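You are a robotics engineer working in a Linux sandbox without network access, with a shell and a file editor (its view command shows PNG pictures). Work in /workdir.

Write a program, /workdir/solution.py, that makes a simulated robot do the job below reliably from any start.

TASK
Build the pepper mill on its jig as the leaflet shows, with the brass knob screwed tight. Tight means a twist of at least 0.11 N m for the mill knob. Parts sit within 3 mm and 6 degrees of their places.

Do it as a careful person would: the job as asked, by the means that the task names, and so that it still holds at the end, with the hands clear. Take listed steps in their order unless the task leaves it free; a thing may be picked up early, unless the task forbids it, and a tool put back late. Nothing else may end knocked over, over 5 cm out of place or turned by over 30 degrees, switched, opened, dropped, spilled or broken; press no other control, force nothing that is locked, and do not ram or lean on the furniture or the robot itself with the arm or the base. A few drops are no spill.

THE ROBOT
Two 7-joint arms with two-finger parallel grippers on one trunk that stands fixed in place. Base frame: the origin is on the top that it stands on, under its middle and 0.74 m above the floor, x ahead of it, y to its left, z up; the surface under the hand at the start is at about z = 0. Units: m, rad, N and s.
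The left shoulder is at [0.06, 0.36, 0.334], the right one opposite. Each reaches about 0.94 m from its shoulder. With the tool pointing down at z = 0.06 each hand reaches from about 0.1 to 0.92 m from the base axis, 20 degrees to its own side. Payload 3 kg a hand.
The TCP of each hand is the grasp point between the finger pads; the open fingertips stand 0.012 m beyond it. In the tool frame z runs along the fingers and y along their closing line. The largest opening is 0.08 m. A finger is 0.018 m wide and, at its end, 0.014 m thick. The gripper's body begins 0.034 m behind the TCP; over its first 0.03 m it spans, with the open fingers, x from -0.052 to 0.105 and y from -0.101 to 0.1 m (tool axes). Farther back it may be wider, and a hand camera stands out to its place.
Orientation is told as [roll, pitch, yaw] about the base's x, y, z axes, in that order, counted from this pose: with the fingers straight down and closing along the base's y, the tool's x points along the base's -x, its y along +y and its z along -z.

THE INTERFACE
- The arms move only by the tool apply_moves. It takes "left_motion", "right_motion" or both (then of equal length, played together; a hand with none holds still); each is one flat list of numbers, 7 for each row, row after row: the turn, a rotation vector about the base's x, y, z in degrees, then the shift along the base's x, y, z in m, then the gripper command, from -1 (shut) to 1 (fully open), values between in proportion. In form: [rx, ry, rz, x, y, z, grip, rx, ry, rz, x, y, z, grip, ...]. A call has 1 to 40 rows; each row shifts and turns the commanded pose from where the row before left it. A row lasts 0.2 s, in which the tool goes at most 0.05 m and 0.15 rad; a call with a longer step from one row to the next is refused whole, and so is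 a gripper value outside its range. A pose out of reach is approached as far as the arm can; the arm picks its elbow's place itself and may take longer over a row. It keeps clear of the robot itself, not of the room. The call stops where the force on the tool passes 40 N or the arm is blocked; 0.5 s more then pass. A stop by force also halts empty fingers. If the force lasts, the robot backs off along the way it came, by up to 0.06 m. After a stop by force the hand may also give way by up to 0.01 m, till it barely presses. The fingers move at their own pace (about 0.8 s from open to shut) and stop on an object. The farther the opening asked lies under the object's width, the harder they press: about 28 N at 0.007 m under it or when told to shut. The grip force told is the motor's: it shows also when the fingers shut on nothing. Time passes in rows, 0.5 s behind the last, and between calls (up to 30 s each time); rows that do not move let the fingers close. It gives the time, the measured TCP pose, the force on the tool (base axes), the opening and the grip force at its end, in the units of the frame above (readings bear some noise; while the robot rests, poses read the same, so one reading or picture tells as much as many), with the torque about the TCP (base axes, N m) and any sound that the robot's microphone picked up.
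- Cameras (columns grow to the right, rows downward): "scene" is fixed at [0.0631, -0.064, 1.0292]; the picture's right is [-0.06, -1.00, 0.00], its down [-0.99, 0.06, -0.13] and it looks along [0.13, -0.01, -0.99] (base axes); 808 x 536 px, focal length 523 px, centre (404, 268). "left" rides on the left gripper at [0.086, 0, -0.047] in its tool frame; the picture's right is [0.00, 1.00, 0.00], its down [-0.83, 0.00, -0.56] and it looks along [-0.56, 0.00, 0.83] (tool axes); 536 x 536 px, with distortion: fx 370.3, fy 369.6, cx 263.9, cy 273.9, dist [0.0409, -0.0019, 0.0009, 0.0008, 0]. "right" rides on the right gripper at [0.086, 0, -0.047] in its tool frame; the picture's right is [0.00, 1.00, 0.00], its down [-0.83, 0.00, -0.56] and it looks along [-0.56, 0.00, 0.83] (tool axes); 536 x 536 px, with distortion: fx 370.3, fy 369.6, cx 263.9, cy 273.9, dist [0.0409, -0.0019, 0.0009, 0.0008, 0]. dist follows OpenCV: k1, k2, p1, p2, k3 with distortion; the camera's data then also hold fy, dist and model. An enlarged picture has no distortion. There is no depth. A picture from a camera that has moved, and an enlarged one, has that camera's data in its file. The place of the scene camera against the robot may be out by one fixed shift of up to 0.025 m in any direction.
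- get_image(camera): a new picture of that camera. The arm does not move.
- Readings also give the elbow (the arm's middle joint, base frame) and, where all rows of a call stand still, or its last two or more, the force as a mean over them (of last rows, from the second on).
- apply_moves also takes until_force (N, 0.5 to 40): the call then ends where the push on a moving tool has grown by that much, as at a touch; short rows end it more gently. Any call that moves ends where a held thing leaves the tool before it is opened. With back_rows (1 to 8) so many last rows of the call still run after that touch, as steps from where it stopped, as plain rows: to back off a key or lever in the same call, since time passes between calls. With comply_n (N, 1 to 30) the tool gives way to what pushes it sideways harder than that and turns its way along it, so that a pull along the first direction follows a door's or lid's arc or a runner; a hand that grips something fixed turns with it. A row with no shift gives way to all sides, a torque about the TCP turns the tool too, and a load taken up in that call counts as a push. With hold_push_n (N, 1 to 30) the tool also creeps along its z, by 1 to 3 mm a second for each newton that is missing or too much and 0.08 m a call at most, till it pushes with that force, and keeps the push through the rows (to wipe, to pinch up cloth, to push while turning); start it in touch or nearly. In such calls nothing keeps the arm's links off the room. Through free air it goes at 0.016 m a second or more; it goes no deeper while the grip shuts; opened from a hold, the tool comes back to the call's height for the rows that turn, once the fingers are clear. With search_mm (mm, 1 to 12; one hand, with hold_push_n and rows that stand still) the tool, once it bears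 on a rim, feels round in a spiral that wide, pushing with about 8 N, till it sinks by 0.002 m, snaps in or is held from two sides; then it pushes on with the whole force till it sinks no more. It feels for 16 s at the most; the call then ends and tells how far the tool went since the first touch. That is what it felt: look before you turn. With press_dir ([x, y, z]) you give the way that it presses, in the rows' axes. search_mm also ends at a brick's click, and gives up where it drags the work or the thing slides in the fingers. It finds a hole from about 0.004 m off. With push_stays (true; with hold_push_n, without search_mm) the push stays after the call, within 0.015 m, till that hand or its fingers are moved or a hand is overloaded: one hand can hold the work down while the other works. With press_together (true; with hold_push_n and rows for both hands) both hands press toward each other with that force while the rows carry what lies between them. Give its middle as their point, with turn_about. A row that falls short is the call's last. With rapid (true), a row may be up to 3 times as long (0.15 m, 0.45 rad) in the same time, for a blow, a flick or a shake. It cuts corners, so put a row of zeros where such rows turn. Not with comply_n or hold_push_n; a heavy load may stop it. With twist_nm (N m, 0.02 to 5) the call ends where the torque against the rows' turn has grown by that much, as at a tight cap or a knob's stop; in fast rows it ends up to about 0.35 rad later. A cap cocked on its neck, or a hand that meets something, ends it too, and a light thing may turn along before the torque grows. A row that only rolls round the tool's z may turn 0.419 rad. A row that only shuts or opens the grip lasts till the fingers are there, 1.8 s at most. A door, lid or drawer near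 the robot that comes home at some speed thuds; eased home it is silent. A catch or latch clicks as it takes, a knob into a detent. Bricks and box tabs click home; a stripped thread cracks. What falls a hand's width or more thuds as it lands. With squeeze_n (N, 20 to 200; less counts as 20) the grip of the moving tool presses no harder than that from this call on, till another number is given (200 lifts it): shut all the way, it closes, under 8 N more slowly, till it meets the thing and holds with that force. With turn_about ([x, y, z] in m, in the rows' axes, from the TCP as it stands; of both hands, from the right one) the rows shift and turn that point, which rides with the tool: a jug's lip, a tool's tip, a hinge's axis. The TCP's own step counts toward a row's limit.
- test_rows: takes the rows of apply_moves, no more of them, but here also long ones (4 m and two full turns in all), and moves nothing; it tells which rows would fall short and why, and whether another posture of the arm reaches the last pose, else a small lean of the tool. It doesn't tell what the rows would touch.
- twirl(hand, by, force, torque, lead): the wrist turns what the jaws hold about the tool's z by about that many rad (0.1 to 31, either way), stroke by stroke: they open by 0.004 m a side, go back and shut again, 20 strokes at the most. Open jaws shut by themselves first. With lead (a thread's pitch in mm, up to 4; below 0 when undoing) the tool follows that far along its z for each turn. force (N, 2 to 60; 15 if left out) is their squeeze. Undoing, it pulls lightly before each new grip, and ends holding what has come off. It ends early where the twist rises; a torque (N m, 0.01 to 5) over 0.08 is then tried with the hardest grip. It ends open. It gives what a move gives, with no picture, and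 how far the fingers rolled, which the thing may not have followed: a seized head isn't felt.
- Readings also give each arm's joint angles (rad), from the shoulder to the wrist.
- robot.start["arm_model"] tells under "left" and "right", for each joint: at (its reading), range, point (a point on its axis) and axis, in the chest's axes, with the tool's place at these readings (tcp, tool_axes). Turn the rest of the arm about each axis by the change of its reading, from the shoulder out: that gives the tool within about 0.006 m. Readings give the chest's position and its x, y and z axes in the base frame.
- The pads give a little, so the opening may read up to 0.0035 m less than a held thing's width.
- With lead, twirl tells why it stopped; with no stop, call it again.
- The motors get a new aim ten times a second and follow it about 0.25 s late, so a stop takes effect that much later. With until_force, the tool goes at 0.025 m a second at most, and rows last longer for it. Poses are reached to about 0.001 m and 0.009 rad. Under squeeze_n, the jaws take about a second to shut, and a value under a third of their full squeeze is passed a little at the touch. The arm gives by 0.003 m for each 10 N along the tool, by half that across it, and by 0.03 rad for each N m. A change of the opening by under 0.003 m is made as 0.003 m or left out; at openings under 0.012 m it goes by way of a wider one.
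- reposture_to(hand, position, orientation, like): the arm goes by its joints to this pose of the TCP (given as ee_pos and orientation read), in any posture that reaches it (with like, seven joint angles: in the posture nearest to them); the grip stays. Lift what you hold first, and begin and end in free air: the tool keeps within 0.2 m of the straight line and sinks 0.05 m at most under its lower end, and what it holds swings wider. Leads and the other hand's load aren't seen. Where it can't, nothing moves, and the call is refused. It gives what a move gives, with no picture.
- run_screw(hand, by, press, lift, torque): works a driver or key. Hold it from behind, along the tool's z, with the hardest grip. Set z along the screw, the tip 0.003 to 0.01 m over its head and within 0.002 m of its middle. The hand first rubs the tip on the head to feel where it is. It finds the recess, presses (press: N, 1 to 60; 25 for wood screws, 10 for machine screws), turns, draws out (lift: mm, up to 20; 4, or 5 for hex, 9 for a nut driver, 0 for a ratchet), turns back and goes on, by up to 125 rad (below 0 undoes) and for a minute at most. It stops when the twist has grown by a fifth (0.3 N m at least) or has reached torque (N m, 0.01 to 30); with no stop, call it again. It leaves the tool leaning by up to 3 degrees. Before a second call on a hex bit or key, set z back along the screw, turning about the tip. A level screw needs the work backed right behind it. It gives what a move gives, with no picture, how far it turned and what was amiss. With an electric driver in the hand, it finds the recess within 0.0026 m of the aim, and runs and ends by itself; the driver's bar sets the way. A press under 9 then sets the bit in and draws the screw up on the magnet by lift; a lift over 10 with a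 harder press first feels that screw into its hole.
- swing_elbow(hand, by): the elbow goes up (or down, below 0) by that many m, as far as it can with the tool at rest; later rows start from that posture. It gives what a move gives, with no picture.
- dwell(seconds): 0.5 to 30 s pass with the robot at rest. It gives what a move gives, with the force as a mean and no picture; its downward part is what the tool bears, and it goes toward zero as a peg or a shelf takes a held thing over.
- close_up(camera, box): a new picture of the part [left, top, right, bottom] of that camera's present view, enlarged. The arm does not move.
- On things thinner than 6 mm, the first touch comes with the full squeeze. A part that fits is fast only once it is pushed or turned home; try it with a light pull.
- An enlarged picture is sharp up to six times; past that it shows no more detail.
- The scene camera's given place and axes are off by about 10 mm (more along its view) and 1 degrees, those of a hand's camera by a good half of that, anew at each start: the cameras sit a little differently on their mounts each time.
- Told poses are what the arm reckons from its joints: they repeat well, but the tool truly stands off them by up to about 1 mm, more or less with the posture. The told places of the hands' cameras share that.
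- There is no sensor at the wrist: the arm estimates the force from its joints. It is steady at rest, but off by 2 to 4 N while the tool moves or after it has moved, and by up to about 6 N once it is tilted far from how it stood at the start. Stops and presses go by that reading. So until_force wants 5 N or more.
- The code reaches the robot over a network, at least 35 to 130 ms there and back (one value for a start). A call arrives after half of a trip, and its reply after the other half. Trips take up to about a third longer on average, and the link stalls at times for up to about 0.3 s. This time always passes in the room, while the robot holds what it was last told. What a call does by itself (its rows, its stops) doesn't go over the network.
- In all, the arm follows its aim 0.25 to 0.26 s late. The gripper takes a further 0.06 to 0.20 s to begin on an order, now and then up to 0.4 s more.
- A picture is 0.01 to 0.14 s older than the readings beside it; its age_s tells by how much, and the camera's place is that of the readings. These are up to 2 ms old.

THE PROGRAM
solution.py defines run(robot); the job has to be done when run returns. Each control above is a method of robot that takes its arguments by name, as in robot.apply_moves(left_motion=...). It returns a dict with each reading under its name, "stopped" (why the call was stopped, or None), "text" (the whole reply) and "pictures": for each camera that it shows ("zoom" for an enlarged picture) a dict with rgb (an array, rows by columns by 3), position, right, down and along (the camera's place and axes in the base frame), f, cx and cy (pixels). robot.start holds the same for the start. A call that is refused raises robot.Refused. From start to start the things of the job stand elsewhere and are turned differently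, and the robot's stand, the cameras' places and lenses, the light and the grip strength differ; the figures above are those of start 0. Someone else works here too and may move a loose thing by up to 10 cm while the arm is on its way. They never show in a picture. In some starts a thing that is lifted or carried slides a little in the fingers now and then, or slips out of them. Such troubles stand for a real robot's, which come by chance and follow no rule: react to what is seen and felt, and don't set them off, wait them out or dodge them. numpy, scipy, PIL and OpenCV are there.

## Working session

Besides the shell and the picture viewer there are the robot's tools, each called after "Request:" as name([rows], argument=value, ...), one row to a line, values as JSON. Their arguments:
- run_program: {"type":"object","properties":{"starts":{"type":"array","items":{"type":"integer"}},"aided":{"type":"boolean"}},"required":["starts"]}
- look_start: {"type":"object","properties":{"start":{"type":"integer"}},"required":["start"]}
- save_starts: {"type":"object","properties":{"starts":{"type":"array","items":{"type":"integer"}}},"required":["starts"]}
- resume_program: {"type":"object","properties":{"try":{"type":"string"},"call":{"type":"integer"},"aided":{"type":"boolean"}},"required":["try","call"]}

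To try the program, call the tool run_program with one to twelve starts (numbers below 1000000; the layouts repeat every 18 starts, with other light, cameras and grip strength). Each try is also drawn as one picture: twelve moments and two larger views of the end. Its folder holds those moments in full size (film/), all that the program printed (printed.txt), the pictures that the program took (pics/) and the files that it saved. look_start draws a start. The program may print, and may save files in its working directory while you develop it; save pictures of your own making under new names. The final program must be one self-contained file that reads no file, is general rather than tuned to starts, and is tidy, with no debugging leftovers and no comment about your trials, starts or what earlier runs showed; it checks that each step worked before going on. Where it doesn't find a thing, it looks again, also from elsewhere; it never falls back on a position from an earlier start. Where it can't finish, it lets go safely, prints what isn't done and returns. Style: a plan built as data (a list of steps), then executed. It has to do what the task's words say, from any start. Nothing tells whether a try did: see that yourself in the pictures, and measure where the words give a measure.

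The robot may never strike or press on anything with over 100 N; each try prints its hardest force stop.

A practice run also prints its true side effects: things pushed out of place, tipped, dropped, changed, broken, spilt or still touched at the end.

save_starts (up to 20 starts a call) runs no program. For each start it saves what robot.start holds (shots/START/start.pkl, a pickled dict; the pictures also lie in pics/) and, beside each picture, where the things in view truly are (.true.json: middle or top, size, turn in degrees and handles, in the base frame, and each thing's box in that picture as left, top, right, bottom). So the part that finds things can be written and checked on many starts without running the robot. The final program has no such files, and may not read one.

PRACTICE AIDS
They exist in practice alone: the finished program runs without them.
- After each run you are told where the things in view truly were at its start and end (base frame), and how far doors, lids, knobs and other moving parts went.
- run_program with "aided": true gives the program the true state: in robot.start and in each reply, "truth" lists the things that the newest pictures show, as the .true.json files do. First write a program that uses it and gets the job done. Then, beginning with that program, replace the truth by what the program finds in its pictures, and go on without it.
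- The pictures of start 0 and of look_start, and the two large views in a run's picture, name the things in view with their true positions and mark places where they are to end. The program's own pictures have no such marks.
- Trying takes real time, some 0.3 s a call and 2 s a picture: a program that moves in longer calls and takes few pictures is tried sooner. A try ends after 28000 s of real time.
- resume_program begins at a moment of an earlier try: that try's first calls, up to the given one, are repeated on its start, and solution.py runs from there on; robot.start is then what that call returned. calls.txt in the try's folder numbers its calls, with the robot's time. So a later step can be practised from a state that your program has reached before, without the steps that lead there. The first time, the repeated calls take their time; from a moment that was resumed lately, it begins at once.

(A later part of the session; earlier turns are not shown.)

```bash
cd /workdir; dev/build.sh dev/spy.py; cat dev/spy.py; cat dev/log.sh; cat dev/x_topple.py; cat dev/t_post.py; cat dev/t_why.py; cat dev/t_plan.py; ls runs | tail -3
```

```text
import pickle, time, sys, traceback
from PIL import Image
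np.set_printoptions(precision=4, suppress=True, linewidth=200)
_print = print; _LOG = None
def print(*a, **k):
    global _LOG
    e = sys.exc_info()[1]
    if e and not isinstance(e, Trouble) and str(a[0]).startswith(('Trying', 'While')): a = a + ('Error', traceback.format_exc()[-900:])
    _LOG = _LOG or open('log.txt', 'w'); _print(*a, file=_LOG, flush=True)
    if str(a[0]).startswith(('Not done', 'The pepper', 'END')): _print(str(a[0])[:60])
class Spy:
    """dev: keeps the truth, logs stops and sounds"""
    def __init__(s, robot):
        s._r, s.start, s.Refused, s.truth, s.t, s.n, s.fresh = robot, robot.start, robot.Refused, {}, 0, 0, {}
        s.watch = False; s._note('start', robot.start)
    def _note(s, name, r):
        s.t = r.get('t', s.t)
        if 'truth' in r and r.get('pictures'):
            T = r['truth']; T = T if isinstance(T, list) else T['things']
            s.fresh = {t['name']: t for t in T}
            for k, t in s.fresh.items():
                o = s.truth.get(k)
                if o and s.watch and (norm(np.subtract(o['centre'], t['centre'])) > .01 or abs(o['tilt'] - t['tilt']) > 10): print(f'   [{s.n}] TRUTH {k} {t["centre"]} tilt {t["tilt"]} yaw {t["yaw"]}')
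            s.truth.update(s.fresh)
        if r.get('stopped'):
            side = 'left' if '(left' in r['stopped'] or s.hand == 'left' else 'right'
            print(f'   [{s.n}] STOP', r['stopped'].split(';')[0].replace('the force on the tool changed by as much as was asked', 'touch'), r.get(side + '_wrist_force'), r.get(side + '_ee_pos'))
        if name == 'test_rows' and 'every row' not in r['text']: print(f'   [{s.n}] TEST', r['text'][:200].replace('\n', ' '))
        if r.get('heard'): print(f'   [{s.n}] HEARD', r['heard'])
        if name in ('twirl', 'run_screw'): print(f'   [{s.n}]', [l for l in r['text'].split('\n') if l.split('_')[0] not in ('left', 'right') and 'chest' not in l and 'head pan' not in l])
        s.last = r
        return r
    def __getattr__(s, name):
        def call(**k):
            s.n += 1; s.hand = k.get('hand')
            return s._note(name, getattr(s._r, name)(**k))
        return call
SPY = None
def caller(k=2): return sys._getframe(k).f_code.co_name
_look = Arm.look
def look(self, point=None, reach=0.0):
    v = _look(self, point, reach); r = self.robot
    v.name = name = f'v{r.n:04d}_{caller()}'.replace('<', '').replace('>', '')
    Image.fromarray(v.rgb).save(name + '.png', compress_level=1)
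    m = self.mount
    pickle.dump(dict(side=self.side, f=v.f, cx=v.centre[0], cy=v.centre[1], tool=(v.tool.p, v.tool.R), mount=(m.p, m.R), told=(self.told_mount.p, self.told_mount.R),
                     truth=r.fresh, gap=self.gap, q=self.q, point=point, reach=reach, other=self.other.q, held=self.holding and (self.holding.name, self.held.p, self.held.R),
                     places={k.name: (p.p, p.R) for k, p in JOB.bench.places.items()}, built=[p.name for p in JOB.bench.built],
                     leaflet=JOB.bench.leaflet and (JOB.bench.leaflet.p, JOB.bench.leaflet.R)), open(name + '.pkl', 'wb'))
    return v
Arm.look = look
def versus(thing, pose):
    t = SPY.fresh.get(thing.name)
    if not t: return ''
    return f'err {((thing.middle(pose) - t["centre"]) * 1000).round(1)} tilt {np.degrees(pose.tilt):.0f}/{t["tilt"]}' + (f' dyaw {np.degrees(wrap(pose.yaw - np.radians(t["yaw"]), QUARTER)):.0f}' if thing.keyed else '')
_locate = locate
def locate(view, thing, guess, *a, **k):
    pose, s = _locate(view, thing, guess, *a, **k); c = caller()
    if c in ('<listcomp>', '<genexpr>'): c = caller(3)
    if c not in ('identify', 'calibrate'):
        if s > .45 or c != 'find_below' or not thing.keyed or is_lying(pose): print(f'  {view.name} {thing.name} sup {s:.2f} d {((thing.middle(pose) - thing.middle(guess)) * 1000).round(1)}', versus(thing, pose))
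        with open(view.name + '.fit', 'ab') as f: pickle.dump((thing.name, pose.p, pose.R, s, guess.p, guess.R), f)
    return pose, s
_inspect = Job.inspect
def inspect(self, arm, part, raised=0.0):
    r = _inspect(self, arm, part, raised); print('  inspect', part.name, r and ((r.p - self.bench.seat(part, arm.jig).p) * 1000).round(1)); return r
Job.inspect = inspect
_identify = identify
def identify(sight, blob, things, fallen, depth=0.0):
    t0 = time.process_time(); s, thing, pose = _identify(sight, blob, things, fallen, depth)
    print(f'  {sight.view.name} blob {blob.point(0)[:2].round(3)} {blob.length * 1000:.0f}{"c" * bool(blob.cut)} ->', thing and f'{thing.name} {s:.2f} {versus(thing, pose)}', f'{time.process_time() - t0:.0f}s')
    if thing:
        with open(sight.view.name + '.fit', 'ab') as f: pickle.dump((thing.name, pose.p, pose.R, s, pose.p, pose.R), f)
    return s, thing, pose
def leanof(P): return np.degrees(np.arcsin(P.R[2, 0]))
def tell(w, a): return a and f'{a.side} cost {w.cost:.2f} at {w.grip.p.round(3)} lean {leanof(w.grip):.0f}->{leanof(w.end):.0f} yaw {np.degrees(heading(np.cross(w.grip.R[:, 1], UP))):.0f}->{np.degrees(heading(np.cross(w.end.R[:, 1], UP))):.0f} end {w.end.p.round(3)}'
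_route = Job.choose_route
def choose_route(self, part):
    w, a, m = _route(self, part); print('  route', m, tell(w, a)); return w, a, m
Job.choose_route = choose_route
_carry = carry_out
def carry_out(job, step):
    global JOB; JOB = job
    print(f'== {step.words} t={SPY.t:.0f} call {SPY.n}'); ok = _carry(job, step)
    if step.action == 'calibrate':
        a = job.arms[step.arguments[0]]; print('  mount', ((a.mount.p - a.told_mount.p) * 1000).round(1), np.degrees(turn_between(a.told_mount.R, a.mount.R)).round(2), 'jig', a.jig and (a.jig.p * 1000).round(1), a.jig and round(np.degrees(a.jig.yaw), 2))
    return ok
_over = Job.look_over_table
def look_over_table(self, *a, **k):
    SPY.watch = True; print(f'  survey t={SPY.t:.0f}')
    try: return _over(self, *a, **k)
    finally: SPY.watch = False
Job.look_over_table = look_over_table
_run = run
def run(robot):
    global SPY; SPY = Spy(robot); _run(SPY); print(f'END t={SPY.t:.0f} calls {SPY.n}')
#!/bin/bash
# compact log: dev/log.sh RUN [all]
if [ -n "$2" ]; then cut -c1-170 /workdir/runs/$1/log.txt | awk '!($1==p && /find_in_hand/){print} {p=$1}'; else grep -E "^END|Trying|While|Not done|HEARD|left the|blocked|passed|Trace|Error|built|TEST|TRUTH|route False" /workdir/runs/$1/log.txt | cut -c1-200; fi


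RNG = np.random.default_rng(int(time.time()))
def topple(self, part):
    if self.stale or self.bench.missing([part]): self.find_parts([part])
    if self.bench.missing([part]): print('TOPPLE not seen'); return
    route, arm, _ = self.choose_route(part)
    if not self.take(arm, part, route): raise Trouble('again')
    room = self.bench.room(arm); yaw = heading(np.cross(route.grip.R[:, 1], UP)); lean = np.arcsin(route.grip.R[2, 0])
    for k in range(40):
        l = RNG.uniform(-.7, -.2) if lean > .4 else RNG.uniform(.3 if part is SHAFT else .8, 1.3)
        p = route.grip.p + RNG.normal(0, .01 + .004 * k, 3); p[2] = route.grip.p[2] + RNG.uniform(.04, .07)
        goals = [Pose(at_height(p, arm.pose.p[2]), tool_axes(yaw, l)), Pose(p, tool_axes(yaw, l))]
        if arm.clearance(goals, room) > .01 and room.distance(at_height(p, .02)) > part.radius + .02 and arm.can_reach(goals): break
    else: raise Trouble('no drop')
    for g in goals: arm.advance(g)
    arm.holding = None; arm.set_opening(OPEN); self.bench.fallen.add(part); self.recover()
def stand_up(self, part):
    for _ in range(6):
        if self.stale: self.find_parts([part])
        t = SPY.truth.get(part.name)
        if self.bench.missing([part]): print('RESULT', part.name, 'not seen', t['centre'], t['tilt']); return
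        if is_upright(self.bench.places[part]): print('RESULT', part.name, 'upright after', _, 'true tilt', t['tilt']); return
        route, arm, _m = self.choose_route(part)
        if self.take(arm, part, route): self.set_aside(arm, part, route)
    print('RESULT', part.name, 'gave up')
Job.topple, Job.stand_up = topple, stand_up
_co = carry_out
def carry_out(job, step):
    ok = _co(job, step)
    if not ok: print('RESULT failed', step.words)
    return ok or step.action in ('topple', 'stand_up')
CHOSEN = [PARTS[i] for i in RNG.permutation(10)[:7]]
PLAN = PLAN[:6] + [s for p in CHOSEN for s in (Step('topple ' + p.name, 'topple', (p,), 2), Step('stand up ' + p.name, 'stand_up', (p,), 4))]
from t_plan import *
ALL={t.name:t for t in (*PARTS,JIG,HOLDER)}
def job_at(f,s=0):
    d=pickle.load(open(f+'.pkl','rb')); job=Job(types.SimpleNamespace(start=layout(s%18)[1])); b=job.bench
    b.places={ALL[k]:Pose(*p) for k,p in d['places'].items()}; b.built=[ALL[k] for k in d['built']]; b.leaflet=Pose(*d['leaflet'])
    for a in job.arms:
        a.jig=b.places[JIG]; a.q=np.array(d['q'] if a.side==d['side'] else d['other']); a.pose=a.chain.pose(a.q)
        if a.side==d['side']: a.mount=Pose(*d['mount']); a.pose=Pose(*d['tool']); a.gap=d['gap']
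    return job,d
if __name__=='__main__':
  for s,p in((24,FOOT),(25,BODY)):
    f=[f for f in files(f'014_start{s}','check_surroundings') if p.name in pickle.load(open(f+'.pkl','rb'))['places'] and len(pickle.load(open(f+'.pkl','rb'))['built'])==PARTS.index(p)][0]
    job,d=job_at(f,s); b=job.bench
    w,a=job.best_route(p,[(arm,ways_to_mill(p,b.places[p],arm.jig)) for arm in job.arms],True)
    print(tell(w,a),'\n top',w.top_q,'\n got',d['q'],'\n via',w.via_q,w.via,w.point)
    q=a.q[None]; R=tool_axes(w.yaw,w.lean)[None]
    for pt in(w.via,w.point+w.hover,w.point):
        q,l,st=a.chain.follow(q,[(pt[None],R)],b.room(a,p),finger_balls(grip_opening(p))); print('    ',q[0],l,st)
from t_plan import *
import full
_d=Ways.driven
def driven(self,chain,legs,room,carried,keep=40):
    q,l,s=chain.follow(self.q,legs,room,carried); l=np.minimum(l,self.least); print(f'   {len(self)}:{(l>LEAST_ROOM).sum()} max {l.max():.4f} lost {(l==-1).sum()}',end=';')
    return _d(self,chain,legs,room,carried,keep)
def why(job,p,spot=True):
    b=job.bench; Ways.driven=driven
    for a in job.arms:
        print('\n',a.side,end=' '); job.tried.clear()
        job.best_route(p,[(a,ways_to_spot(p,b.places[p],b.free_spots(a,p)[0]) if spot else ways_to_mill(p,b.places[p],a.jig))],not spot)
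    Ways.driven=_d; print()
if __name__=='__main__':
    job=job_of(int(sys.argv[1])); b=job.bench; p=PARTS[int(sys.argv[2])]
    for x in PARTS[:PARTS.index(p)]: b.places.pop(x,None); b.built.append(x)
    print({k.name:v.p[:2].round(3).tolist() for k,v in b.places.items()},b.leaflet.p,np.degrees(b.leaflet.yaw)); why(job,p,False); why(job,p)
import sys,time,types
from data import *
from layouts import layout
def job_of(s):
    T,st=layout(s); job=Job(types.SimpleNamespace(start=st)); b=job.bench
    L=T['mill leaflet']; R=about_z(np.radians(L['yaw']+90)); b.leaflet=Pose(np.array([*L['centre'][:2],0])-R[:,0]*.0965,R)
    sh=np.array(T['mill shaft']['centre']); b.places[JIG]=jig=Pose(np.array([sh[0]-.08,sh[1]-.29,0])); b.places[HOLDER]=Pose(at_height(sh,0))
    for a in job.arms: a.jig=jig
    for p in PARTS:
        if p.name in T: b.places[p]=Pose(np.array([*T[p.name]['centre'][:2],0.006*(p is SHAFT)]),about_z(np.radians(T[p.name]['yaw'])))
    return job
def tell(w,a): return a and f'{a.side} cost {w.cost:.2f} lean {np.degrees(np.arcsin(w.grip.R[2,0])):.0f}->{np.degrees(np.arcsin(w.end.R[2,0])):.0f} yaw {np.degrees(heading(np.cross(w.grip.R[:, 1], UP))):.0f} end {w.end.p}'
if __name__=='__main__':
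  rng=np.random.default_rng(int(sys.argv[2]))
  for s in map(int,sys.argv[2:]):
    job=job_of(s); b=job.bench
    for p in PARTS:
        if p in b.places:
            t0=time.time(); pose=b.places[p]
            if float(sys.argv[1]) and p is not SHAFT:
                for _ in range(20):
                    a=rng.uniform(0,7); new=pose.shifted(float(sys.argv[1])*np.array([np.cos(a),np.sin(a),0]))
                    if b.room(job.arms[0],p).distance(new.p+.005*UP)>p.radius+.015 and abs(new.p[1])<.57: pose=b.places[p]=new; break
            w,a=job.best_route(p,[(arm,ways_to_mill(p,pose,arm.jig)) for arm in job.arms],True)
            if not a:
                w,a=job.best_route(p,[(arm,ways_to_spot(p,pose,x)) for arm in job.arms for x in b.free_spots(arm,p)],False); (not a or w.cost>1.8) and print(s,p.name,pose.p,'SHIFT',tell(w,a),f'{time.time()-t0:.0f}s',flush=True)
                if a:
                    pose=b.places[p]=Pose(at_height(w.end,0)); w,a=job.best_route(p,[(arm,ways_to_mill(p,pose,arm.jig)) for arm in job.arms],True)
                    if not a or w.cost>.5: print('      then',tell(w,a))
            elif w.cost>2.5: print(s,p.name,pose.p,tell(w,a),f'{time.time()-t0:.0f}s',flush=True)
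            del b.places[p]
        b.built.append(p)
021_start67
021_start68
021_start70
```

Request:
run_program(starts=[100,101,102,103,104,105,106,107,108,109,110,111], aided=true)

```text
start 100: the program ran to its end; ended at 1005 s after 465 calls; force stops 0; side effects: none; picture: runs/022_start100/film.png
truly, at the start (base frame, m): mill shaft middle [0.42, 0.11, 0.086], turned -90.0 degrees; grinding cone middle [0.165, 0.188, 0.009], turned -121.0 degrees; grinding ring middle [0.357, -0.339, 0.009], turned -148.0 degrees; spring middle [0.206, -0.193, 0.007], turned 1.0 degrees; guide bush middle [0.226, -0.153, 0.005], turned 68.0 degrees; mill foot middle [0.354, -0.025, 0.03], turned 93.0 degrees; mill body middle [0.464, -0.265, 0.03], turned 135.0 degrees; mill head middle [0.368, -0.536, 0.019], turned 120.0 degrees; drive plate middle [0.352, 0.181, 0.004], turned 161.0 degrees; mill leaflet middle [0.629, -0.18, 0.133], turned -90.0 degrees
truly, at the end (base frame, m): mill foot middle [0.34, -0.18, 0.042], turned 92.0 degrees; mill body middle [0.339, -0.18, 0.094], turned -166.0 degrees; mill head middle [0.34, -0.18, 0.136], turned 120.0 degrees; drive plate middle [0.34, -0.18, 0.16], turned 88.0 degrees; mill knob middle [0.34, -0.18, 0.175], turned 157.0 degrees
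The pepper mill is built, and its knob is tight.
END t=1005 calls 465

start 101: the program ran to its end; ended at 932 s after 433 calls; force stops 0; side effects: none; picture: runs/022_start101/film.png
truly, at the start (base frame, m): mill shaft middle [0.42, 0.31, 0.086], turned -90.0 degrees; grinding cone middle [0.339, 0.134, 0.009], turned -171.0 degrees; grinding ring middle [0.437, -0.127, 0.009], turned -130.0 degrees; spring middle [0.244, 0.267, 0.007], turned -140.0 degrees; guide bush middle [0.126, -0.141, 0.005], turned -132.0 degrees; mill foot middle [0.464, -0.334, 0.03], turned 30.0 degrees; mill body middle [0.491, 0.277, 0.03], turned 131.0 degrees; mill head middle [0.285, -0.14, 0.019], turned 143.0 degrees; drive plate middle [0.417, 0.163, 0.004], turned -159.0 degrees; mill knob middle [0.451, -0.02, 0.01], turned -27.0 degrees; mill leaflet middle [0.623, -0.014, 0.133], turned -89.0 degrees
truly, at the end (base frame, m): mill shaft middle [0.34, 0.02, 0.096], turned 179.0 degrees; mill foot middle [0.34, 0.02, 0.042], turned 30.0 degrees; mill body middle [0.339, 0.019, 0.094], turned 132.0 degrees; mill head middle [0.34, 0.02, 0.136], turned 141.0 degrees; drive plate middle [0.34, 0.02, 0.16], turned 179.0 degrees; mill knob middle [0.34, 0.02, 0.175], turned 6.0 degrees
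The pepper mill is built, and its knob is tight.
END t=932 calls 433

start 102: the program ran to its end; ended at 999 s after 467 calls; force stops 0; side effects: none; picture: runs/022_start102/film.png
truly, at the start (base frame, m): mill shaft middle [0.37, 0.36, 0.086], turned -90.0 degrees; grinding cone middle [0.304, 0.363, 0.009], turned -150.0 degrees; grinding ring middle [0.137, 0.076, 0.009], turned 98.0 degrees; spring middle [0.557, 0.329, 0.007], turned -93.0 degrees; guide bush middle [0.42, 0.17, 0.005], turned 138.0 degrees; mill foot middle [0.247, -0.256, 0.03], turned 130.0 degrees; mill body middle [0.263, 0.206, 0.03], turned -36.0 degrees; mill head middle [0.425, -0.009, 0.019], turned -81.0 degrees; drive plate middle [0.161, 0.159, 0.004], turned 86.0 degrees; mill knob middle [0.07, -0.145, 0.01], turned 43.0 degrees; mill leaflet middle [0.571, 0.077, 0.133], turned -90.0 degrees
truly, at the end (base frame, m): spring middle [0.291, 0.07, 0.055], turned -94.0 degrees; mill foot middle [0.29, 0.07, 0.042], turned 133.0 degrees; mill body middle [0.29, 0.07, 0.094], turned -38.0 degrees; mill head middle [0.29, 0.07, 0.136], turned -51.0 degrees; drive plate middle [0.291, 0.07, 0.16], turned 88.0 degrees; mill knob middle [0.29, 0.07, 0.175], turned 72.0 degrees
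The pepper mill is built, and its knob is tight.
END t=999 calls 467

start 103: the program ran to its end; ended at 921 s after 431 calls; force stops 0; side effects: none; picture: runs/022_start103/film.png
truly, at the start (base frame, m): mill shaft middle [0.42, 0.41, 0.086], turned -90.0 degrees; grinding cone middle [0.444, 0.065, 0.009], turned -173.0 degrees; grinding ring middle [0.396, -0.007, 0.009], turned 176.0 degrees; spring middle [0.266, 0.243, 0.007], turned 64.0 degrees; guide bush middle [0.13, -0.213, 0.005], turned -159.0 degrees; mill foot middle [0.188, 0.126, 0.03], turned 162.0 degrees; mill body middle [0.39, 0.26, 0.03], turned -44.0 degrees; mill head middle [0.51, -0.209, 0.019], turned -172.0 degrees; drive plate middle [0.307, 0.27, 0.004], turned 5.0 degrees; mill knob middle [0.25, 0.049, 0.01], turned 164.0 degrees; mill leaflet middle [0.607, 0.21, 0.133], turned -97.0 degrees
truly, at the end (base frame, m): mill shaft middle [0.339, 0.12, 0.096], turned 178.0 degrees; mill foot middle [0.339, 0.12, 0.042], turned 162.0 degrees; mill body middle [0.339, 0.12, 0.094], turned -44.0 degrees; mill head middle [0.338, 0.119, 0.136], turned -173.0 degrees; drive plate middle [0.338, 0.119, 0.16], turned -2.0 degrees; mill knob middle [0.338, 0.12, 0.175], turned 166.0 degrees
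The pepper mill is built, and its knob is tight.
END t=921 calls 431

start 104: the program ran to its end; ended at 1046 s after 490 calls; force stops 0; side effects: none; picture: runs/022_start104/film.png
truly, at the start (base frame, m): mill shaft middle [0.42, 0.36, 0.086], turned -90.0 degrees; grinding cone middle [0.179, 0.12, 0.009], turned 159.0 degrees; grinding ring middle [0.362, -0.064, 0.009], turned -131.0 degrees; guide bush middle [0.289, -0.107, 0.005], turned -1.0 degrees; mill foot middle [0.223, 0.034, 0.03], turned -148.0 degrees; mill body middle [0.286, 0.293, 0.03], turned -75.0 degrees; mill head middle [0.183, -0.328, 0.019], turned 150.0 degrees; drive plate middle [0.264, 0.403, 0.004], turned -45.0 degrees; mill knob middle [0.123, -0.114, 0.01], turned -8.0 degrees; mill leaflet middle [0.596, -0.049, 0.133], turned -83.0 degrees
truly, at the end (base frame, m): mill shaft middle [0.339, 0.07, 0.096], turned 180.0 degrees; mill foot middle [0.339, 0.07, 0.042], turned -148.0 degrees; mill body middle [0.339, 0.069, 0.094], turned -76.0 degrees; mill head middle [0.338, 0.069, 0.136], turned 107.0 degrees; drive plate middle [0.338, 0.069, 0.16], turned -91.0 degrees; mill knob middle [0.338, 0.069, 0.175], turned 52.0 degrees
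The pepper mill is built, and its knob is tight.
END t=1046 calls 490

start 105: the program ran to its end; ended at 850 s after 395 calls; force stops 0; side effects: none; picture: runs/022_start105/film.png
truly, at the start (base frame, m): mill shaft middle [0.42, 0.31, 0.086], turned -90.0 degrees; grinding cone middle [0.296, 0.282, 0.009], turned -168.0 degrees; grinding ring middle [0.436, -0.302, 0.009], turned -142.0 degrees; spring middle [0.357, 0.261, 0.007], turned 80.0 degrees; guide bush middle [0.168, -0.05, 0.005], turned 86.0 degrees; mill foot middle [0.449, -0.078, 0.03], turned 91.0 degrees; mill body middle [0.227, 0.148, 0.03], turned 129.0 degrees; mill head middle [0.291, -0.288, 0.019], turned -19.0 degrees; drive plate middle [0.453, 0.158, 0.004], turned 134.0 degrees; mill knob middle [0.367, -0.127, 0.01], turned -166.0 degrees; mill leaflet middle [0.625, 0.062, 0.133], turned -91.0 degrees
truly, at the end (base frame, m): mill shaft middle [0.34, 0.02, 0.096], turned -180.0 degrees; mill foot middle [0.34, 0.02, 0.042], turned 90.0 degrees; mill body middle [0.341, 0.02, 0.094], turned 126.0 degrees; mill head middle [0.34, 0.02, 0.136], turned -19.0 degrees; drive plate middle [0.34, 0.02, 0.16], turned 91.0 degrees; mill knob middle [0.34, 0.02, 0.175], turned -159.0 degrees
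The pepper mill is built, and its knob is tight.
END t=850 calls 395

start 106: the program ran to its end; ended at 683 s after 400 calls; force stops 0; side effects: none; picture: runs/022_start106/film.png
truly, at the start (base frame, m): mill shaft middle [0.42, 0.21, 0.086], turned -90.0 degrees; grinding cone middle [0.16, -0.009, 0.009], turned -143.0 degrees; grinding ring middle [0.249, -0.237, 0.009], turned -89.0 degrees; spring middle [0.25, -0.069, 0.007], turned 132.0 degrees; guide bush middle [0.252, 0.045, 0.005], turned -82.0 degrees; mill foot middle [0.184, -0.098, 0.03], turned 67.0 degrees; mill body middle [0.334, 0.082, 0.03], turned 131.0 degrees; mill head middle [0.083, -0.141, 0.019], turned -87.0 degrees; drive plate middle [0.547, 0.226, 0.004], turned -169.0 degrees; mill knob middle [0.431, -0.375, 0.01], turned 142.0 degrees; mill leaflet middle [0.545, -0.061, 0.133], turned -78.0 degrees
truly, at the end (base frame, m): mill shaft middle [0.34, -0.08, 0.096], turned 0.0 degrees; guide bush middle [0.341, -0.08, 0.067], turned -139.0 degrees; mill foot middle [0.34, -0.08, 0.042], turned 68.0 degrees; mill body middle [0.053, 0.113, 0.026], turned -135.0 degrees; mill head middle [0.083, -0.141, 0.019], turned -87.0 degrees; drive plate middle [0.547, 0.226, 0.004], turned -169.0 degrees; mill knob middle [0.431, -0.375, 0.01], turned 142.0 degrees
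Not done: fit the mill body; fit the mill head; fit the driv
END t=683 calls 400

start 107: the program ran to its end; ended at 1149 s after 563 calls; force stops 0; side effects: none; picture: runs/022_start107/film.png
truly, at the start (base frame, m): mill shaft middle [0.37, 0.26, 0.086], turned -90.0 degrees; grinding cone middle [0.101, 0.247, 0.009], turned 59.0 degrees; grinding ring middle [0.265, -0.404, 0.009], turned -52.0 degrees; spring middle [0.13, 0.148, 0.007], turned 103.0 degrees; guide bush middle [0.43, -0.015, 0.005], turned 51.0 degrees; mill foot middle [0.273, -0.19, 0.03], turned -95.0 degrees; mill body middle [0.382, 0.129, 0.03], turned -67.0 degrees; mill head middle [0.154, -0.103, 0.019], turned 94.0 degrees; drive plate middle [0.299, 0.119, 0.004], turned -47.0 degrees; mill knob middle [0.27, -0.293, 0.01], turned 25.0 degrees; mill leaflet middle [0.579, -0.03, 0.133], turned -90.0 degrees
truly, at the end (base frame, m): mill foot middle [0.29, -0.03, 0.042], turned -96.0 degrees; mill body middle [0.29, -0.03, 0.094], turned -66.0 degrees; mill head middle [0.29, -0.03, 0.136], turned -91.0 degrees; drive plate middle [0.289, -0.029, 0.16], turned -93.0 degrees; mill knob middle [0.29, -0.03, 0.175], turned 24.0 degrees
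The pepper mill is built, and its knob is tight.
END t=1149 calls 563

start 108: the program ran to its end; ended at 917 s after 437 calls; force stops 0; side effects: none; picture: runs/022_start108/film.png
truly, at the start (base frame, m): mill shaft middle [0.42, 0.21, 0.086], turned -90.0 degrees; grinding cone middle [0.274, 0.248, 0.009], turned 67.0 degrees; grinding ring middle [0.474, -0.092, 0.009], turned 122.0 degrees; spring middle [0.44, 0.052, 0.007], turned -28.0 degrees; guide bush middle [0.125, -0.146, 0.005], turned -6.0 degrees; mill foot middle [0.323, -0.219, 0.03], turned -60.0 degrees; mill body middle [0.285, 0.087, 0.03], turned -150.0 degrees; mill head middle [0.181, -0.268, 0.019], turned 142.0 degrees; drive plate middle [0.095, 0.186, 0.004], turned 54.0 degrees; mill knob middle [0.482, -0.321, 0.01], turned 93.0 degrees; mill leaflet middle [0.624, -0.16, 0.133], turned -88.0 degrees
truly, at the end (base frame, m): mill shaft middle [0.34, -0.08, 0.096], turned -90.0 degrees; spring middle [0.34, -0.08, 0.055], turned -52.0 degrees; mill foot middle [0.341, -0.08, 0.042], turned -62.0 degrees; mill body middle [0.341, -0.08, 0.094], turned -151.0 degrees; mill head middle [0.341, -0.08, 0.136], turned 142.0 degrees; drive plate middle [0.341, -0.081, 0.16], turned 89.0 degrees; mill knob middle [0.341, -0.08, 0.175], turned 92.0 degrees
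The pepper mill is built, and its knob is tight.
END t=917 calls 437

start 109: the program ran to its end; ended at 1013 s after 463 calls; force stops 0; side effects: none; picture: runs/022_start109/film.png
truly, at the start (base frame, m): mill shaft middle [0.42, 0.31, 0.086], turned -90.0 degrees; grinding cone middle [0.174, 0.242, 0.009], turned -100.0 degrees; grinding ring middle [0.171, -0.21, 0.009], turned 39.0 degrees; spring middle [0.332, 0.281, 0.007], turned 86.0 degrees; guide bush middle [0.403, -0.228, 0.005], turned -43.0 degrees; mill foot middle [0.165, -0.027, 0.03], turned -49.0 degrees; mill body middle [0.258, 0.164, 0.03], turned 67.0 degrees; mill head middle [0.26, -0.164, 0.019], turned 177.0 degrees; drive plate middle [0.351, 0.122, 0.004], turned -30.0 degrees; mill knob middle [0.339, -0.333, 0.01], turned -83.0 degrees; mill leaflet middle [0.597, 0.09, 0.133], turned -88.0 degrees
truly, at the end (base frame, m): mill foot middle [0.34, 0.019, 0.042], turned -48.0 degrees; mill body middle [0.339, 0.02, 0.094], turned 67.0 degrees; mill head middle [0.34, 0.02, 0.136], turned 177.0 degrees; drive plate middle [0.339, 0.021, 0.16], turned -91.0 degrees; mill knob middle [0.339, 0.021, 0.175], turned -80.0 degrees
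The pepper mill is built, and its knob is tight.
END t=1013 calls 463

start 110: the program ran to its end; ended at 941 s after 446 calls; force stops 0; side effects: none; picture: runs/022_start110/film.png
truly, at the start (base frame, m): mill shaft middle [0.42, 0.16, 0.086], turned -90.0 degrees; grinding cone middle [0.217, 0.141, 0.009], turned 97.0 degrees; grinding ring middle [0.288, -0.332, 0.009], turned 149.0 degrees; spring middle [0.272, 0.102, 0.007], turned -87.0 degrees; guide bush middle [0.267, -0.272, 0.005], turned -159.0 degrees; mill foot middle [0.24, -0.537, 0.03], turned 10.0 degrees; mill body middle [0.244, -0.002, 0.03], turned 47.0 degrees; mill head middle [0.435, -0.207, 0.019], turned 155.0 degrees; drive plate middle [0.592, 0.174, 0.004], turned -168.0 degrees; mill knob middle [0.37, -0.308, 0.01], turned 42.0 degrees; mill leaflet middle [0.596, -0.08, 0.133], turned -90.0 degrees
truly, at the end (base frame, m): mill foot middle [0.34, -0.131, 0.042], turned 8.0 degrees; mill body middle [0.34, -0.131, 0.094], turned 49.0 degrees; mill head middle [0.34, -0.13, 0.136], turned 156.0 degrees; drive plate middle [0.34, -0.13, 0.16], turned 179.0 degrees; mill knob middle [0.34, -0.13, 0.175], turned 41.0 degrees
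The pepper mill is built, and its knob is tight.
END t=941 calls 446

start 111: the program ran to its end; ended at 861 s after 391 calls; force stops 0; side effects: none; picture: runs/022_start111/film.png
truly, at the start (base frame, m): mill shaft middle [0.42, 0.26, 0.086], turned -90.0 degrees; grinding cone middle [0.286, 0.18, 0.009], turned 152.0 degrees; grinding ring middle [0.387, -0.309, 0.009], turned 156.0 degrees; spring middle [0.344, 0.15, 0.007], turned -174.0 degrees; guide bush middle [0.237, -0.354, 0.005], turned -39.0 degrees; mill foot middle [0.419, 0.098, 0.03], turned -70.0 degrees; mill body middle [0.497, 0.326, 0.03], turned -142.0 degrees; mill head middle [0.13, -0.038, 0.019], turned -19.0 degrees; drive plate middle [0.159, 0.143, 0.004], turned -96.0 degrees; mill knob middle [0.425, -0.104, 0.01], turned -166.0 degrees; mill leaflet middle [0.621, -0.053, 0.133], turned -89.0 degrees
truly, at the end (base frame, m): mill foot middle [0.34, -0.03, 0.042], turned -66.0 degrees; mill body middle [0.34, -0.03, 0.094], turned -143.0 degrees; mill head middle [0.34, -0.03, 0.136], turned -19.0 degrees; drive plate middle [0.339, -0.03, 0.16], turned -91.0 degrees; mill knob middle [0.34, -0.03, 0.175], turned -164.0 degrees
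The pepper mill is built, and its knob is tight.
END t=861 calls 391
```

```bash
cd /workdir; for s in 100 101 102 103 104 105 106 107 108 109 110 111; do echo "--- $s"; dev/log.sh 022_start$s; done
```

```text
--- 100
Trying to fit the grinding cone: the grinding cone is no longer where it was.
   [346] STOP stopped in row 4 (left hand): the held thing left the tool [-0.8, -1.7, 1.3] [0.3523, 0.1799, 0.0806]
Trying to fit the drive plate: the drive plate slipped out of the fingers.
  route False right cost 2.42 at [ 0.157 -0.468  0.016] lean 54->54 yaw -45->-45 end [ 0.4   -0.499  0.016]
   [415] TRUTH mill knob [0.396, -0.496, 0.01] tilt 0 yaw 120.0
The pepper mill is built, and its knob is tight.
END t=1005 calls 465
--- 101
Trying to fit the grinding cone: the grinding cone is no longer where it was.
The pepper mill is built, and its knob is tight.
END t=932 calls 433
--- 102
  route False left cost 1.47 at [0.557 0.327 0.016] lean -27->-27 yaw -90->-90 end [0.38  0.53  0.016]
   [196] TRUTH spring [0.381, 0.531, 0.007] tilt 0 yaw -93.0
  route False left cost 1.98 at [ 0.07  -0.145  0.016] lean 45->45 yaw 0->0 end [0.38  0.53  0.016]
   [416] TRUTH mill knob [0.379, 0.531, 0.01] tilt 0 yaw 43.0
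The pepper mill is built, and its knob is tight.
END t=999 calls 467
--- 103
  route False right cost 0.46 at [0.444 0.065 0.016] lean 0->0 yaw 15->135 end [ 0.36  -0.14   0.016]
   [124] TRUTH grinding cone [0.359, -0.14, 0.009] tilt 0 yaw -53.0
The pepper mill is built, and its knob is tight.
END t=921 calls 431
--- 104
  route False right cost 2.12 at [ 0.187 -0.326  0.021] lean 54->54 yaw 15->-45 end [ 0.36  -0.15   0.021]
   [308] TRUTH mill head [0.358, -0.148, 0.019] tilt 0 yaw 90.0
  route False left cost 0.27 at [ 0.358 -0.142  0.029] lean 10->-20 yaw -40->-130 end [0.48  0.51  0.026]
Trying to fit the mill head: the mill head is no longer where it was.
  route False left cost 0.09 at [ 0.354 -0.135  0.029] lean -10->20 yaw -75->-45 end [0.4   0.23  0.026]
   [354] TRUTH mill head [0.397, 0.234, 0.019] tilt 0 yaw 108.0
  route False left cost 0.58 at [ 0.122 -0.113  0.016] lean 33->33 yaw 15->15 end [0.38  0.53  0.016]
   [439] TRUTH mill knob [0.381, 0.53, 0.01] tilt 0 yaw -7.0
The pepper mill is built, and its knob is tight.
END t=1046 calls 490
--- 105
The pepper mill is built, and its knob is tight.
END t=850 calls 395
--- 106
  route False left cost 1.11 at [ 0.25  -0.067  0.016] lean 0->0 yaw -15->-15 end [0.52  0.359 0.014]
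   [181] TRUTH spring [0.52, 0.358, 0.007] tilt 0 yaw 132.0
   [305] STOP stopped in row 5 (right hand): the held thing left the tool [-0.3, 1.6, 3.2] [0.3334, 0.0842, 0.2091]
Trying to fit the mill body: the mill body slipped out of the fingers.
   [313] TRUTH mill body [0.101, 0.112, 0.026] tilt 90 yaw -138.0
  route False right cost 9.11 at [0.102 0.114 0.026] lean -20->-20 yaw -139->-132 end [ 0.34  -0.281  0.025]
   [332] STOP stopped in row 2 (right hand): the held thing left the tool [-1.5, 0.0, 0.5] [0.1008, 0.1119, 0.0526]
Trying to fit the mill body: the mill body slipped out of the fingers.
   [336] HEARD thud
   [342] TRUTH mill body [0.053, 0.113, 0.026] tilt 90 yaw -135.0
Trying to fit the mill body: neither hand can get at the mill body.
Trying to fit the mill body: neither hand can get at the mill body.
Trying to fit the mill body: neither hand can get at the mill body.
Trying to fit the mill body: neither hand can get at the mill body.
Trying to fit the mill body: neither hand can get at the mill body.
Trying to fit the mill body: neither hand can get at the mill body.
Not done: fit the mill body; fit the mill head; fit the drive plate; fit the mill knob; screw the knob tight; take the hands clear.
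END t=683 calls 400
--- 107
  route False left cost 2.75 at [0.105 0.243 0.016] lean 54->54 yaw -60->-60 end [0.42  0.43  0.016]
   [126] TRUTH grinding cone [0.418, 0.433, 0.009] tilt 0 yaw 59.0
  route False left cost 0.38 at [ 0.43  -0.015  0.016] lean 0->0 yaw -15->-75 end [0.5   0.35  0.016]
   [258] TRUTH guide bush [0.502, 0.349, 0.005] tilt 0 yaw -9.0
   [374] STOP stopped in row 4 (left hand): the held thing left the tool [1.1, 1.1, -2.6] [0.1435, -0.0521, 0.1565]
Trying to fit the mill head: the mill head slipped out of the fingers.
   [383] TRUTH mill head [0.089, 0.218, 0.027] tilt 92 yaw -48.0
  route False right cost 10.41 at [0.089 0.218 0.027] lean -27->-27 yaw 134->-161 end [ 0.42  -0.45   0.027]
   [419] TRUTH mill head [0.389, -0.462, 0.027] tilt 92 yaw -143.0
  route False right cost 1.21 at [ 0.392 -0.468  0.027] lean 54->-27 yaw -69->81 end [ 0.46  -0.35   0.028]
   [449] TRUTH mill head [0.459, -0.356, 0.019] tilt 0 yaw -92.0
The pepper mill is built, and its knob is tight.
END t=1149 calls 563
--- 108
  route False right cost 0.34 at [ 0.474 -0.092  0.016] lean 0->0 yaw 30->30 end [ 0.38  -0.54   0.016]
   [165] TRUTH grinding ring [0.381, -0.541, 0.009] tilt 0 yaw 123.0
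The pepper mill is built, and its knob is tight.
END t=917 calls 437
--- 109
  route False right cost 1.13 at [0.174 0.243 0.016] lean -20->-20 yaw 105->105 end [ 0.48  -0.34   0.016]
   [127] TRUTH grinding cone [0.479, -0.34, 0.009] tilt 0 yaw -100.0
Trying to fit the mill foot: the fingers missed the mill foot.
   [282] TRUTH mill foot [0.225, 0.024, 0.03] tilt 0 yaw -50.0
The pepper mill is built, and its knob is tight.
END t=1013 calls 463
--- 110
  route False left cost 1.19 at [0.593 0.173 0.016] lean -27->-27 yaw -75->-105 end [0.42  0.331 0.016]
Trying to fit the drive plate: the fingers missed the drive plate.
   [333] TRUTH drive plate [0.652, 0.174, 0.004] tilt 0 yaw -167.0
  route False left cost 2.44 at [0.651 0.177 0.016] lean 54->54 yaw 120->90 end [0.42  0.331 0.016]
   [366] TRUTH drive plate [0.421, 0.324, 0.004] tilt 0 yaw 163.0
The pepper mill is built, and its knob is tight.
END t=941 calls 446
--- 111
The pepper mill is built, and its knob is tight.
END t=861 calls 391
```

View /workdir/runs/022_start106/film.png

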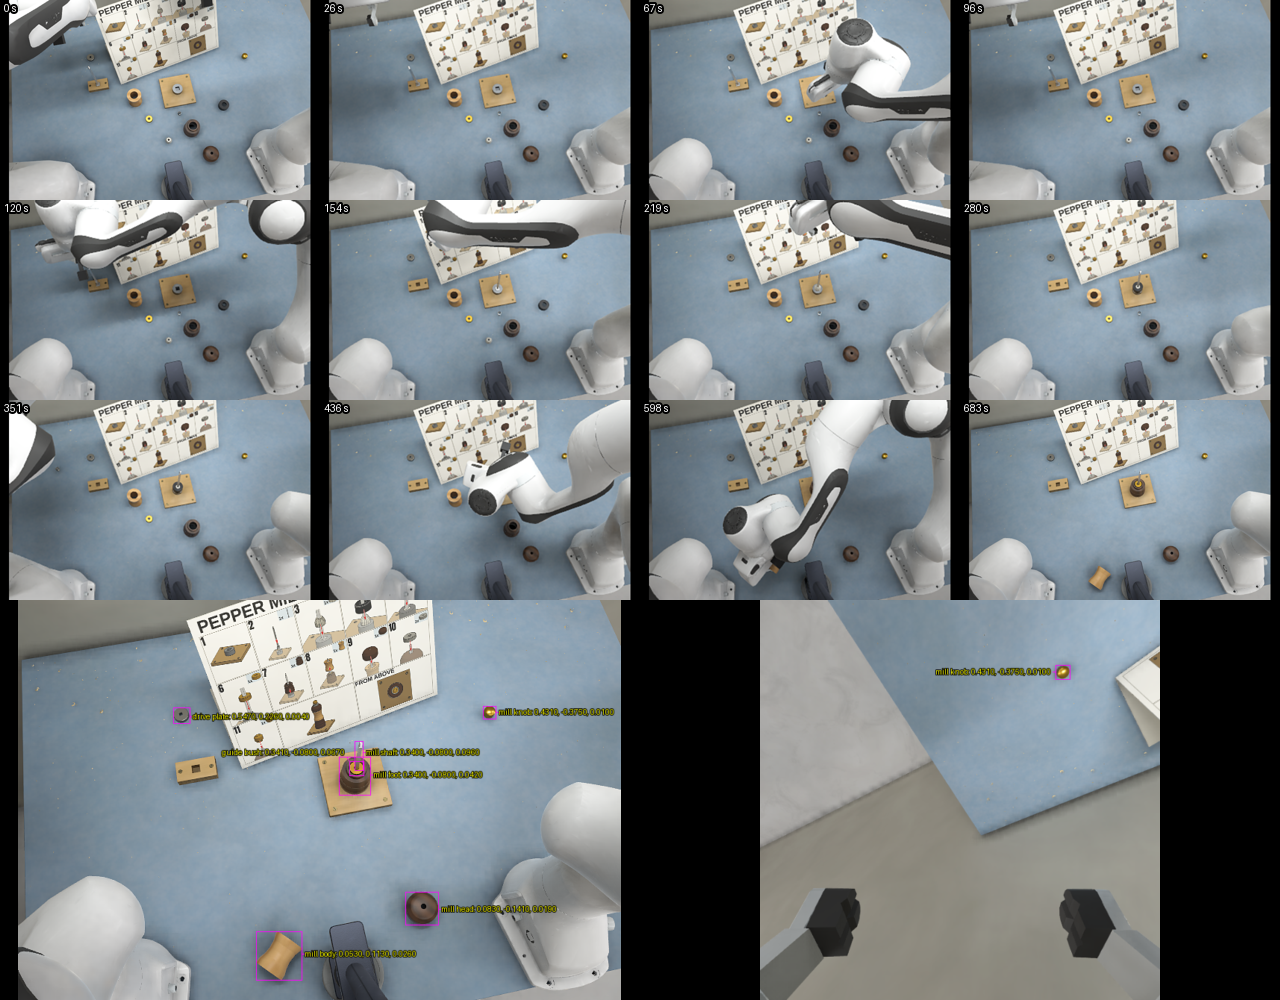

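```bash
cd /workdir; dev/log.sh 022_start106 all | sed -n '/fit the mill body t/,$p' | head -70; dev/log.sh 022_start104 all | sed -n '/fit the mill head t/,/fit the drive/p' | head -70
```

```text
== fit the mill body t=524 call 289
  route True right cost 0.02 at [0.334 0.083 0.04 ] lean 42->42 yaw 150->150 end [ 0.339 -0.081  0.104]
  v0299_find_below mill body sup 0.79 d [-1.  -1.6  0. ] err [-0.8 -0.4  0. ] tilt 0/0
   [305] STOP stopped in row 5 (right hand): the held thing left the tool [-0.3, 1.6, 3.2] [0.3334, 0.0842, 0.2091]
Trying to fit the mill body: the mill body slipped out of the fingers.
  survey t=555
   [313] TRUTH mill body [0.101, 0.112, 0.026] tilt 90 yaw -138.0
  v0315_scan blob [0.095 0.112] 75 -> mill body 1.64 err [ 0.6  1.8 -0.5] tilt 90/90 2s
  v0316_scan blob [0.55  0.226] 32 -> drive plate 1.65 err [0.8 0.9 0.3] tilt 0/0 dyaw -1 1s
  v0317_scan blob [ 0.078 -0.131] 67c -> mill head 1.11 err [ 2.  13.3  0.3] tilt 0/0 0s
  v0318_scan blob [0.12  0.133] 58c -> None 0s
  v0319_scan blob [ 0.435 -0.377] 28 -> mill knob 1.50 err [1.5 0.3 0.3] tilt 0/0 0s
  route False right cost 9.11 at [0.102 0.114 0.026] lean -20->-20 yaw -139->-132 end [ 0.34  -0.281  0.025]
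  v0328_find_below mill body sup 0.59 d [-1.4 -1.6  0. ] err [-0.8  0.2 -0.5] tilt 90/90
  v0328_find_below mill body sup 0.43 d [-2.5 -2.4  0. ] err [-1.8 -0.6 -0.5] tilt 90/90
   [332] STOP stopped in row 2 (right hand): the held thing left the tool [-1.5, 0.0, 0.5] [0.1008, 0.1119, 0.0526]
Trying to fit the mill body: the mill body slipped out of the fingers.
   [336] HEARD thud
  survey t=604
   [342] TRUTH mill body [0.053, 0.113, 0.026] tilt 90 yaw -135.0
  v0344_scan blob [0.045 0.112] 76 -> mill body 1.56 err [ 0.8  1.8 -0.5] tilt 90/90 2s
  v0345_scan blob [0.55  0.226] 32 -> drive plate 1.64 err [1.  0.8 0.3] tilt 0/0 dyaw -2 1s
  v0346_scan blob [0.589 0.382] 12 -> None 0s
  v0347_scan blob [ 0.078 -0.131] 67c -> mill knob 0.48 err [-366.6  236.8    0.3] tilt 0/0 0s
  v0348_scan blob [0.071 0.133] 54c -> None 0s
  v0349_scan blob [ 0.077 -0.14 ] 68 -> mill head 1.69 err [ 0.9 -1.3  0.3] tilt 0/0 0s
  v0350_scan blob [ 0.435 -0.377] 29 -> mill knob 1.51 err [1.5 0.5 0.3] tilt 0/0 0s
Trying to fit the mill body: neither hand can get at the mill body.
  survey t=613
  v0353_scan blob [0.044 0.113] 76 -> mill body 1.55 err [ 0.8  2.  -0.5] tilt 90/90 2s
  v0354_scan blob [0.549 0.226] 32 -> drive plate 1.65 err [1.  0.7 0.3] tilt 0/0 dyaw -2 1s
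  v0355_scan blob [0.59  0.384] 11 -> None 0s
  v0356_scan blob [ 0.078 -0.132] 68c -> mill head 1.09 err [ 1.6 13.9  0.3] tilt 0/0 0s
  v0357_scan blob [0.069 0.135] 59c -> None 0s
  v0358_scan blob [ 0.435 -0.378] 29 -> mill knob 1.52 err [1.5 0.5 0.3] tilt 0/0 0s
Trying to fit the mill body: neither hand can get at the mill body.
  survey t=613
  v0361_scan blob [0.044 0.113] 76 -> mill body 1.56 err [ 0.7  2.  -0.5] tilt 90/90 2s
  v0362_scan blob [0.549 0.226] 32 -> drive plate 1.64 err [1.1 0.8 0.3] tilt 0/0 dyaw -2 1s
  v0363_scan blob [0.59  0.384] 11 -> None 0s
  v0364_scan blob [0.616 0.437] 11 -> None 0s
  v0365_scan blob [ 0.078 -0.132] 68c -> mill head 1.10 err [ 1.7 13.8  0.3] tilt 0/0 0s
  v0366_scan blob [0.069 0.135] 59c -> None 0s
  v0367_scan blob [ 0.435 -0.378] 29 -> mill knob 1.51 err [1.5 0.5 0.3] tilt 0/0 0s
Trying to fit the mill body: neither hand can get at the mill body.
  survey t=613
  v0370_scan blob [0.044 0.113] 78 -> mill body 1.56 err [ 0.7  2.  -0.5] tilt 90/90 2s
  v0371_scan blob [0.549 0.226] 32 -> drive plate 1.64 err [1.  0.7 0.3] tilt 0/0 dyaw -2 1s
  v0372_scan blob [0.59  0.384] 11 -> None 0s
  v0373_scan blob [0.616 0.437] 11 -> None 0s
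  v0374_scan blob [ 0.078 -0.132] 68c -> mill knob 0.43 err [-364.4  237.3    0.3] tilt 0/0 0s
  v0375_scan blob [0.069 0.135] 59c -> None 0s
  v0376_scan blob [ 0.077 -0.14 ] 68 -> mill head 1.66 err [ 0.8 -1.4  0.3] tilt 0/0 0s
  v0377_scan blob [ 0.435 -0.378] 29 -> mill knob 1.52 err [1.5 0.5 0.3] tilt 0/0 0s
Trying to fit the mill body: neither hand can get at the mill body.
  survey t=613
  v0380_scan blob [0.044 0.113] 77 -> mill body 1.56 err [ 0.8  2.  -0.5] tilt 90/90 2s
  v0381_scan blob [0.549 0.226] 32 -> drive plate 1.64 err [1.1 0.7 0.3] tilt 0/0 dyaw -2 1s
  v0382_scan blob [0.59  0.384] 11 -> None 0s
  v0383_scan blob [0.616 0.437] 11 -> None 0s
  v0384_scan blob [ 0.078 -0.132] 68c -> None 0s
  v0385_scan blob [0.069 0.135] 59c -> None 0s
  v0386_scan blob [ 0.077 -0.14 ] 68 -> mill head 1.66 err [ 0.8 -1.4  0.3] tilt 0/0 0s
  v0387_scan blob [ 0.435 -0.378] 29 -> mill knob 1.53 err [1.5 0.5 0.3] tilt 0/0 0s
Trying to fit the mill body: neither hand can get at the mill body.
  survey t=613
  v0390_scan blob [0.044 0.113] 76 -> mill body 1.57 err [ 0.7  2.  -0.5] tilt 90/90 2s
  v0391_scan blob [0.549 0.226] 32 -> drive plate 1.65 err [1.  0.7 0.3] tilt 0/0 dyaw -2 1s
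  v0392_scan blob [0.59  0.384] 11 -> None 0s
  v0393_scan blob [0.616 0.437] 11 -> None 0s
== fit the mill head t=516 call 282
  route False right cost 2.12 at [ 0.187 -0.326  0.021] lean 54->54 yaw 15->-45 end [ 0.36  -0.15   0.021]
  v0290_find_below mill head sup 0.78 d [-0.9 -0.9  0. ] err [-1.6 -0.2  0.3] tilt 0/0
  survey t=563
   [308] TRUTH mill head [0.358, -0.148, 0.019] tilt 0 yaw 90.0
  v0310_scan blob [ 0.359 -0.149] 60 -> mill head 1.26 err [-2.5  8.2  3.9] tilt 30/0 4s
  v0311_scan blob [ 0.12  -0.118] 40 -> mill knob 1.52 err [-1.4  0.8  0.3] tilt 0/0 1s
  v0312_scan blob [0.264 0.405] 32 -> drive plate 1.71 err [-0.2  0.7  0.3] tilt 0/0 dyaw -0 1s
  route False left cost 0.27 at [ 0.358 -0.142  0.029] lean 10->-20 yaw -40->-130 end [0.48  0.51  0.026]
  v0319_find_below mill head sup 0.24 d [-1.8 -5.7  0. ] err [-4.2  2.5  3.9] tilt 30/0
  v0319_find_below mill head sup 0.12 d [ 2.9 -7.   0. ] err [0.4 1.2 0.3] tilt 180/0
Trying to fit the mill head: the mill head is no longer where it was.
  survey t=604
  v0328_scan blob [ 0.119 -0.117] 41 -> mill knob 1.53 err [-1.8  1.1  0.3] tilt 0/0 1s
  v0329_scan blob [0.264 0.405] 32 -> drive plate 1.71 err [-0.4  1.   0.3] tilt 0/0 dyaw -0 1s
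  v0330_scan blob [ 0.359 -0.149] 60c -> mill head 1.30 err [-3.4  9.4  3.9] tilt 30/0 3s
  route False left cost 0.09 at [ 0.354 -0.135  0.029] lean -10->20 yaw -75->-45 end [0.4   0.23  0.026]
  v0337_find_below mill head sup 0.28 d [ 0.6 -1.3  0. ] err [-2.8  8.1  3.9] tilt 30/0
  v0337_find_below mill head sup 0.11 d [ 2.8 -6.9  0. ] err [-0.5  2.5  0.3] tilt 180/0
   [346] STOP stopped in row 7 (left hand): touch [-0.1, -1.4, 1.1] [0.4012, 0.2295, 0.0372]
  survey t=661
   [354] TRUTH mill head [0.397, 0.234, 0.019] tilt 0 yaw 108.0
  v0356_scan blob [0.401 0.236] 66 -> mill head 1.59 err [-0.   0.4  0.3] tilt 0/0 3s
  v0357_scan blob [ 0.119 -0.118] 40 -> mill knob 1.53 err [-1.5  1.   0.3] tilt 0/0 1s
  v0358_scan blob [0.264 0.404] 32 -> drive plate 1.71 err [-0.3  0.9  0.3] tilt 0/0 dyaw -0 1s
  route True left cost 0.00 at [0.397 0.234 0.021] lean 42->42 yaw 45->45 end [0.34  0.07  0.138]
  v0365_find_below mill head sup 0.93 d [ 0.2 -0.9  0. ] err [ 0.1 -0.5  0.3] tilt 0/0
  v0365_find_below mill head sup 0.20 d [-0. -1.  0.] err [-0.  -0.6  0.3] tilt 180/0
  v0372_find_in_hand mill head sup 0.87 d [ 0.3 -0.1  0.2] err [ 0.4 -0.4 -0.1] tilt 1/1
  v0373_find_entry mill shaft sup 0.52 d [-0.7 -0.9 -0. ] err [-0.5 -0.9  0.3] tilt 0/0 dyaw -2
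  v0373_find_entry mill shaft sup 0.51 d [-0.7 -0.9 -0. ] err [-0.5 -0.9  0.3] tilt 0/0 dyaw -2
   [376] STOP stopped in row 13 (left hand): touch [0.8, -1.1, 3.6] [0.3396, 0.0697, 0.1382]
  v0383_inspect mill head sup 0.85 d [0.  0.3 0. ] err [0.2 0.3 0.3] tilt 0/0
  v0385_inspect mill head sup 0.80 d [-0.8 -0.4  0. ] err [-0.6 -0.4  0.3] tilt 0/0
  inspect mill head [ 0.1 -0.2 -0.9]
== fit the drive plate t=722 call 386
```

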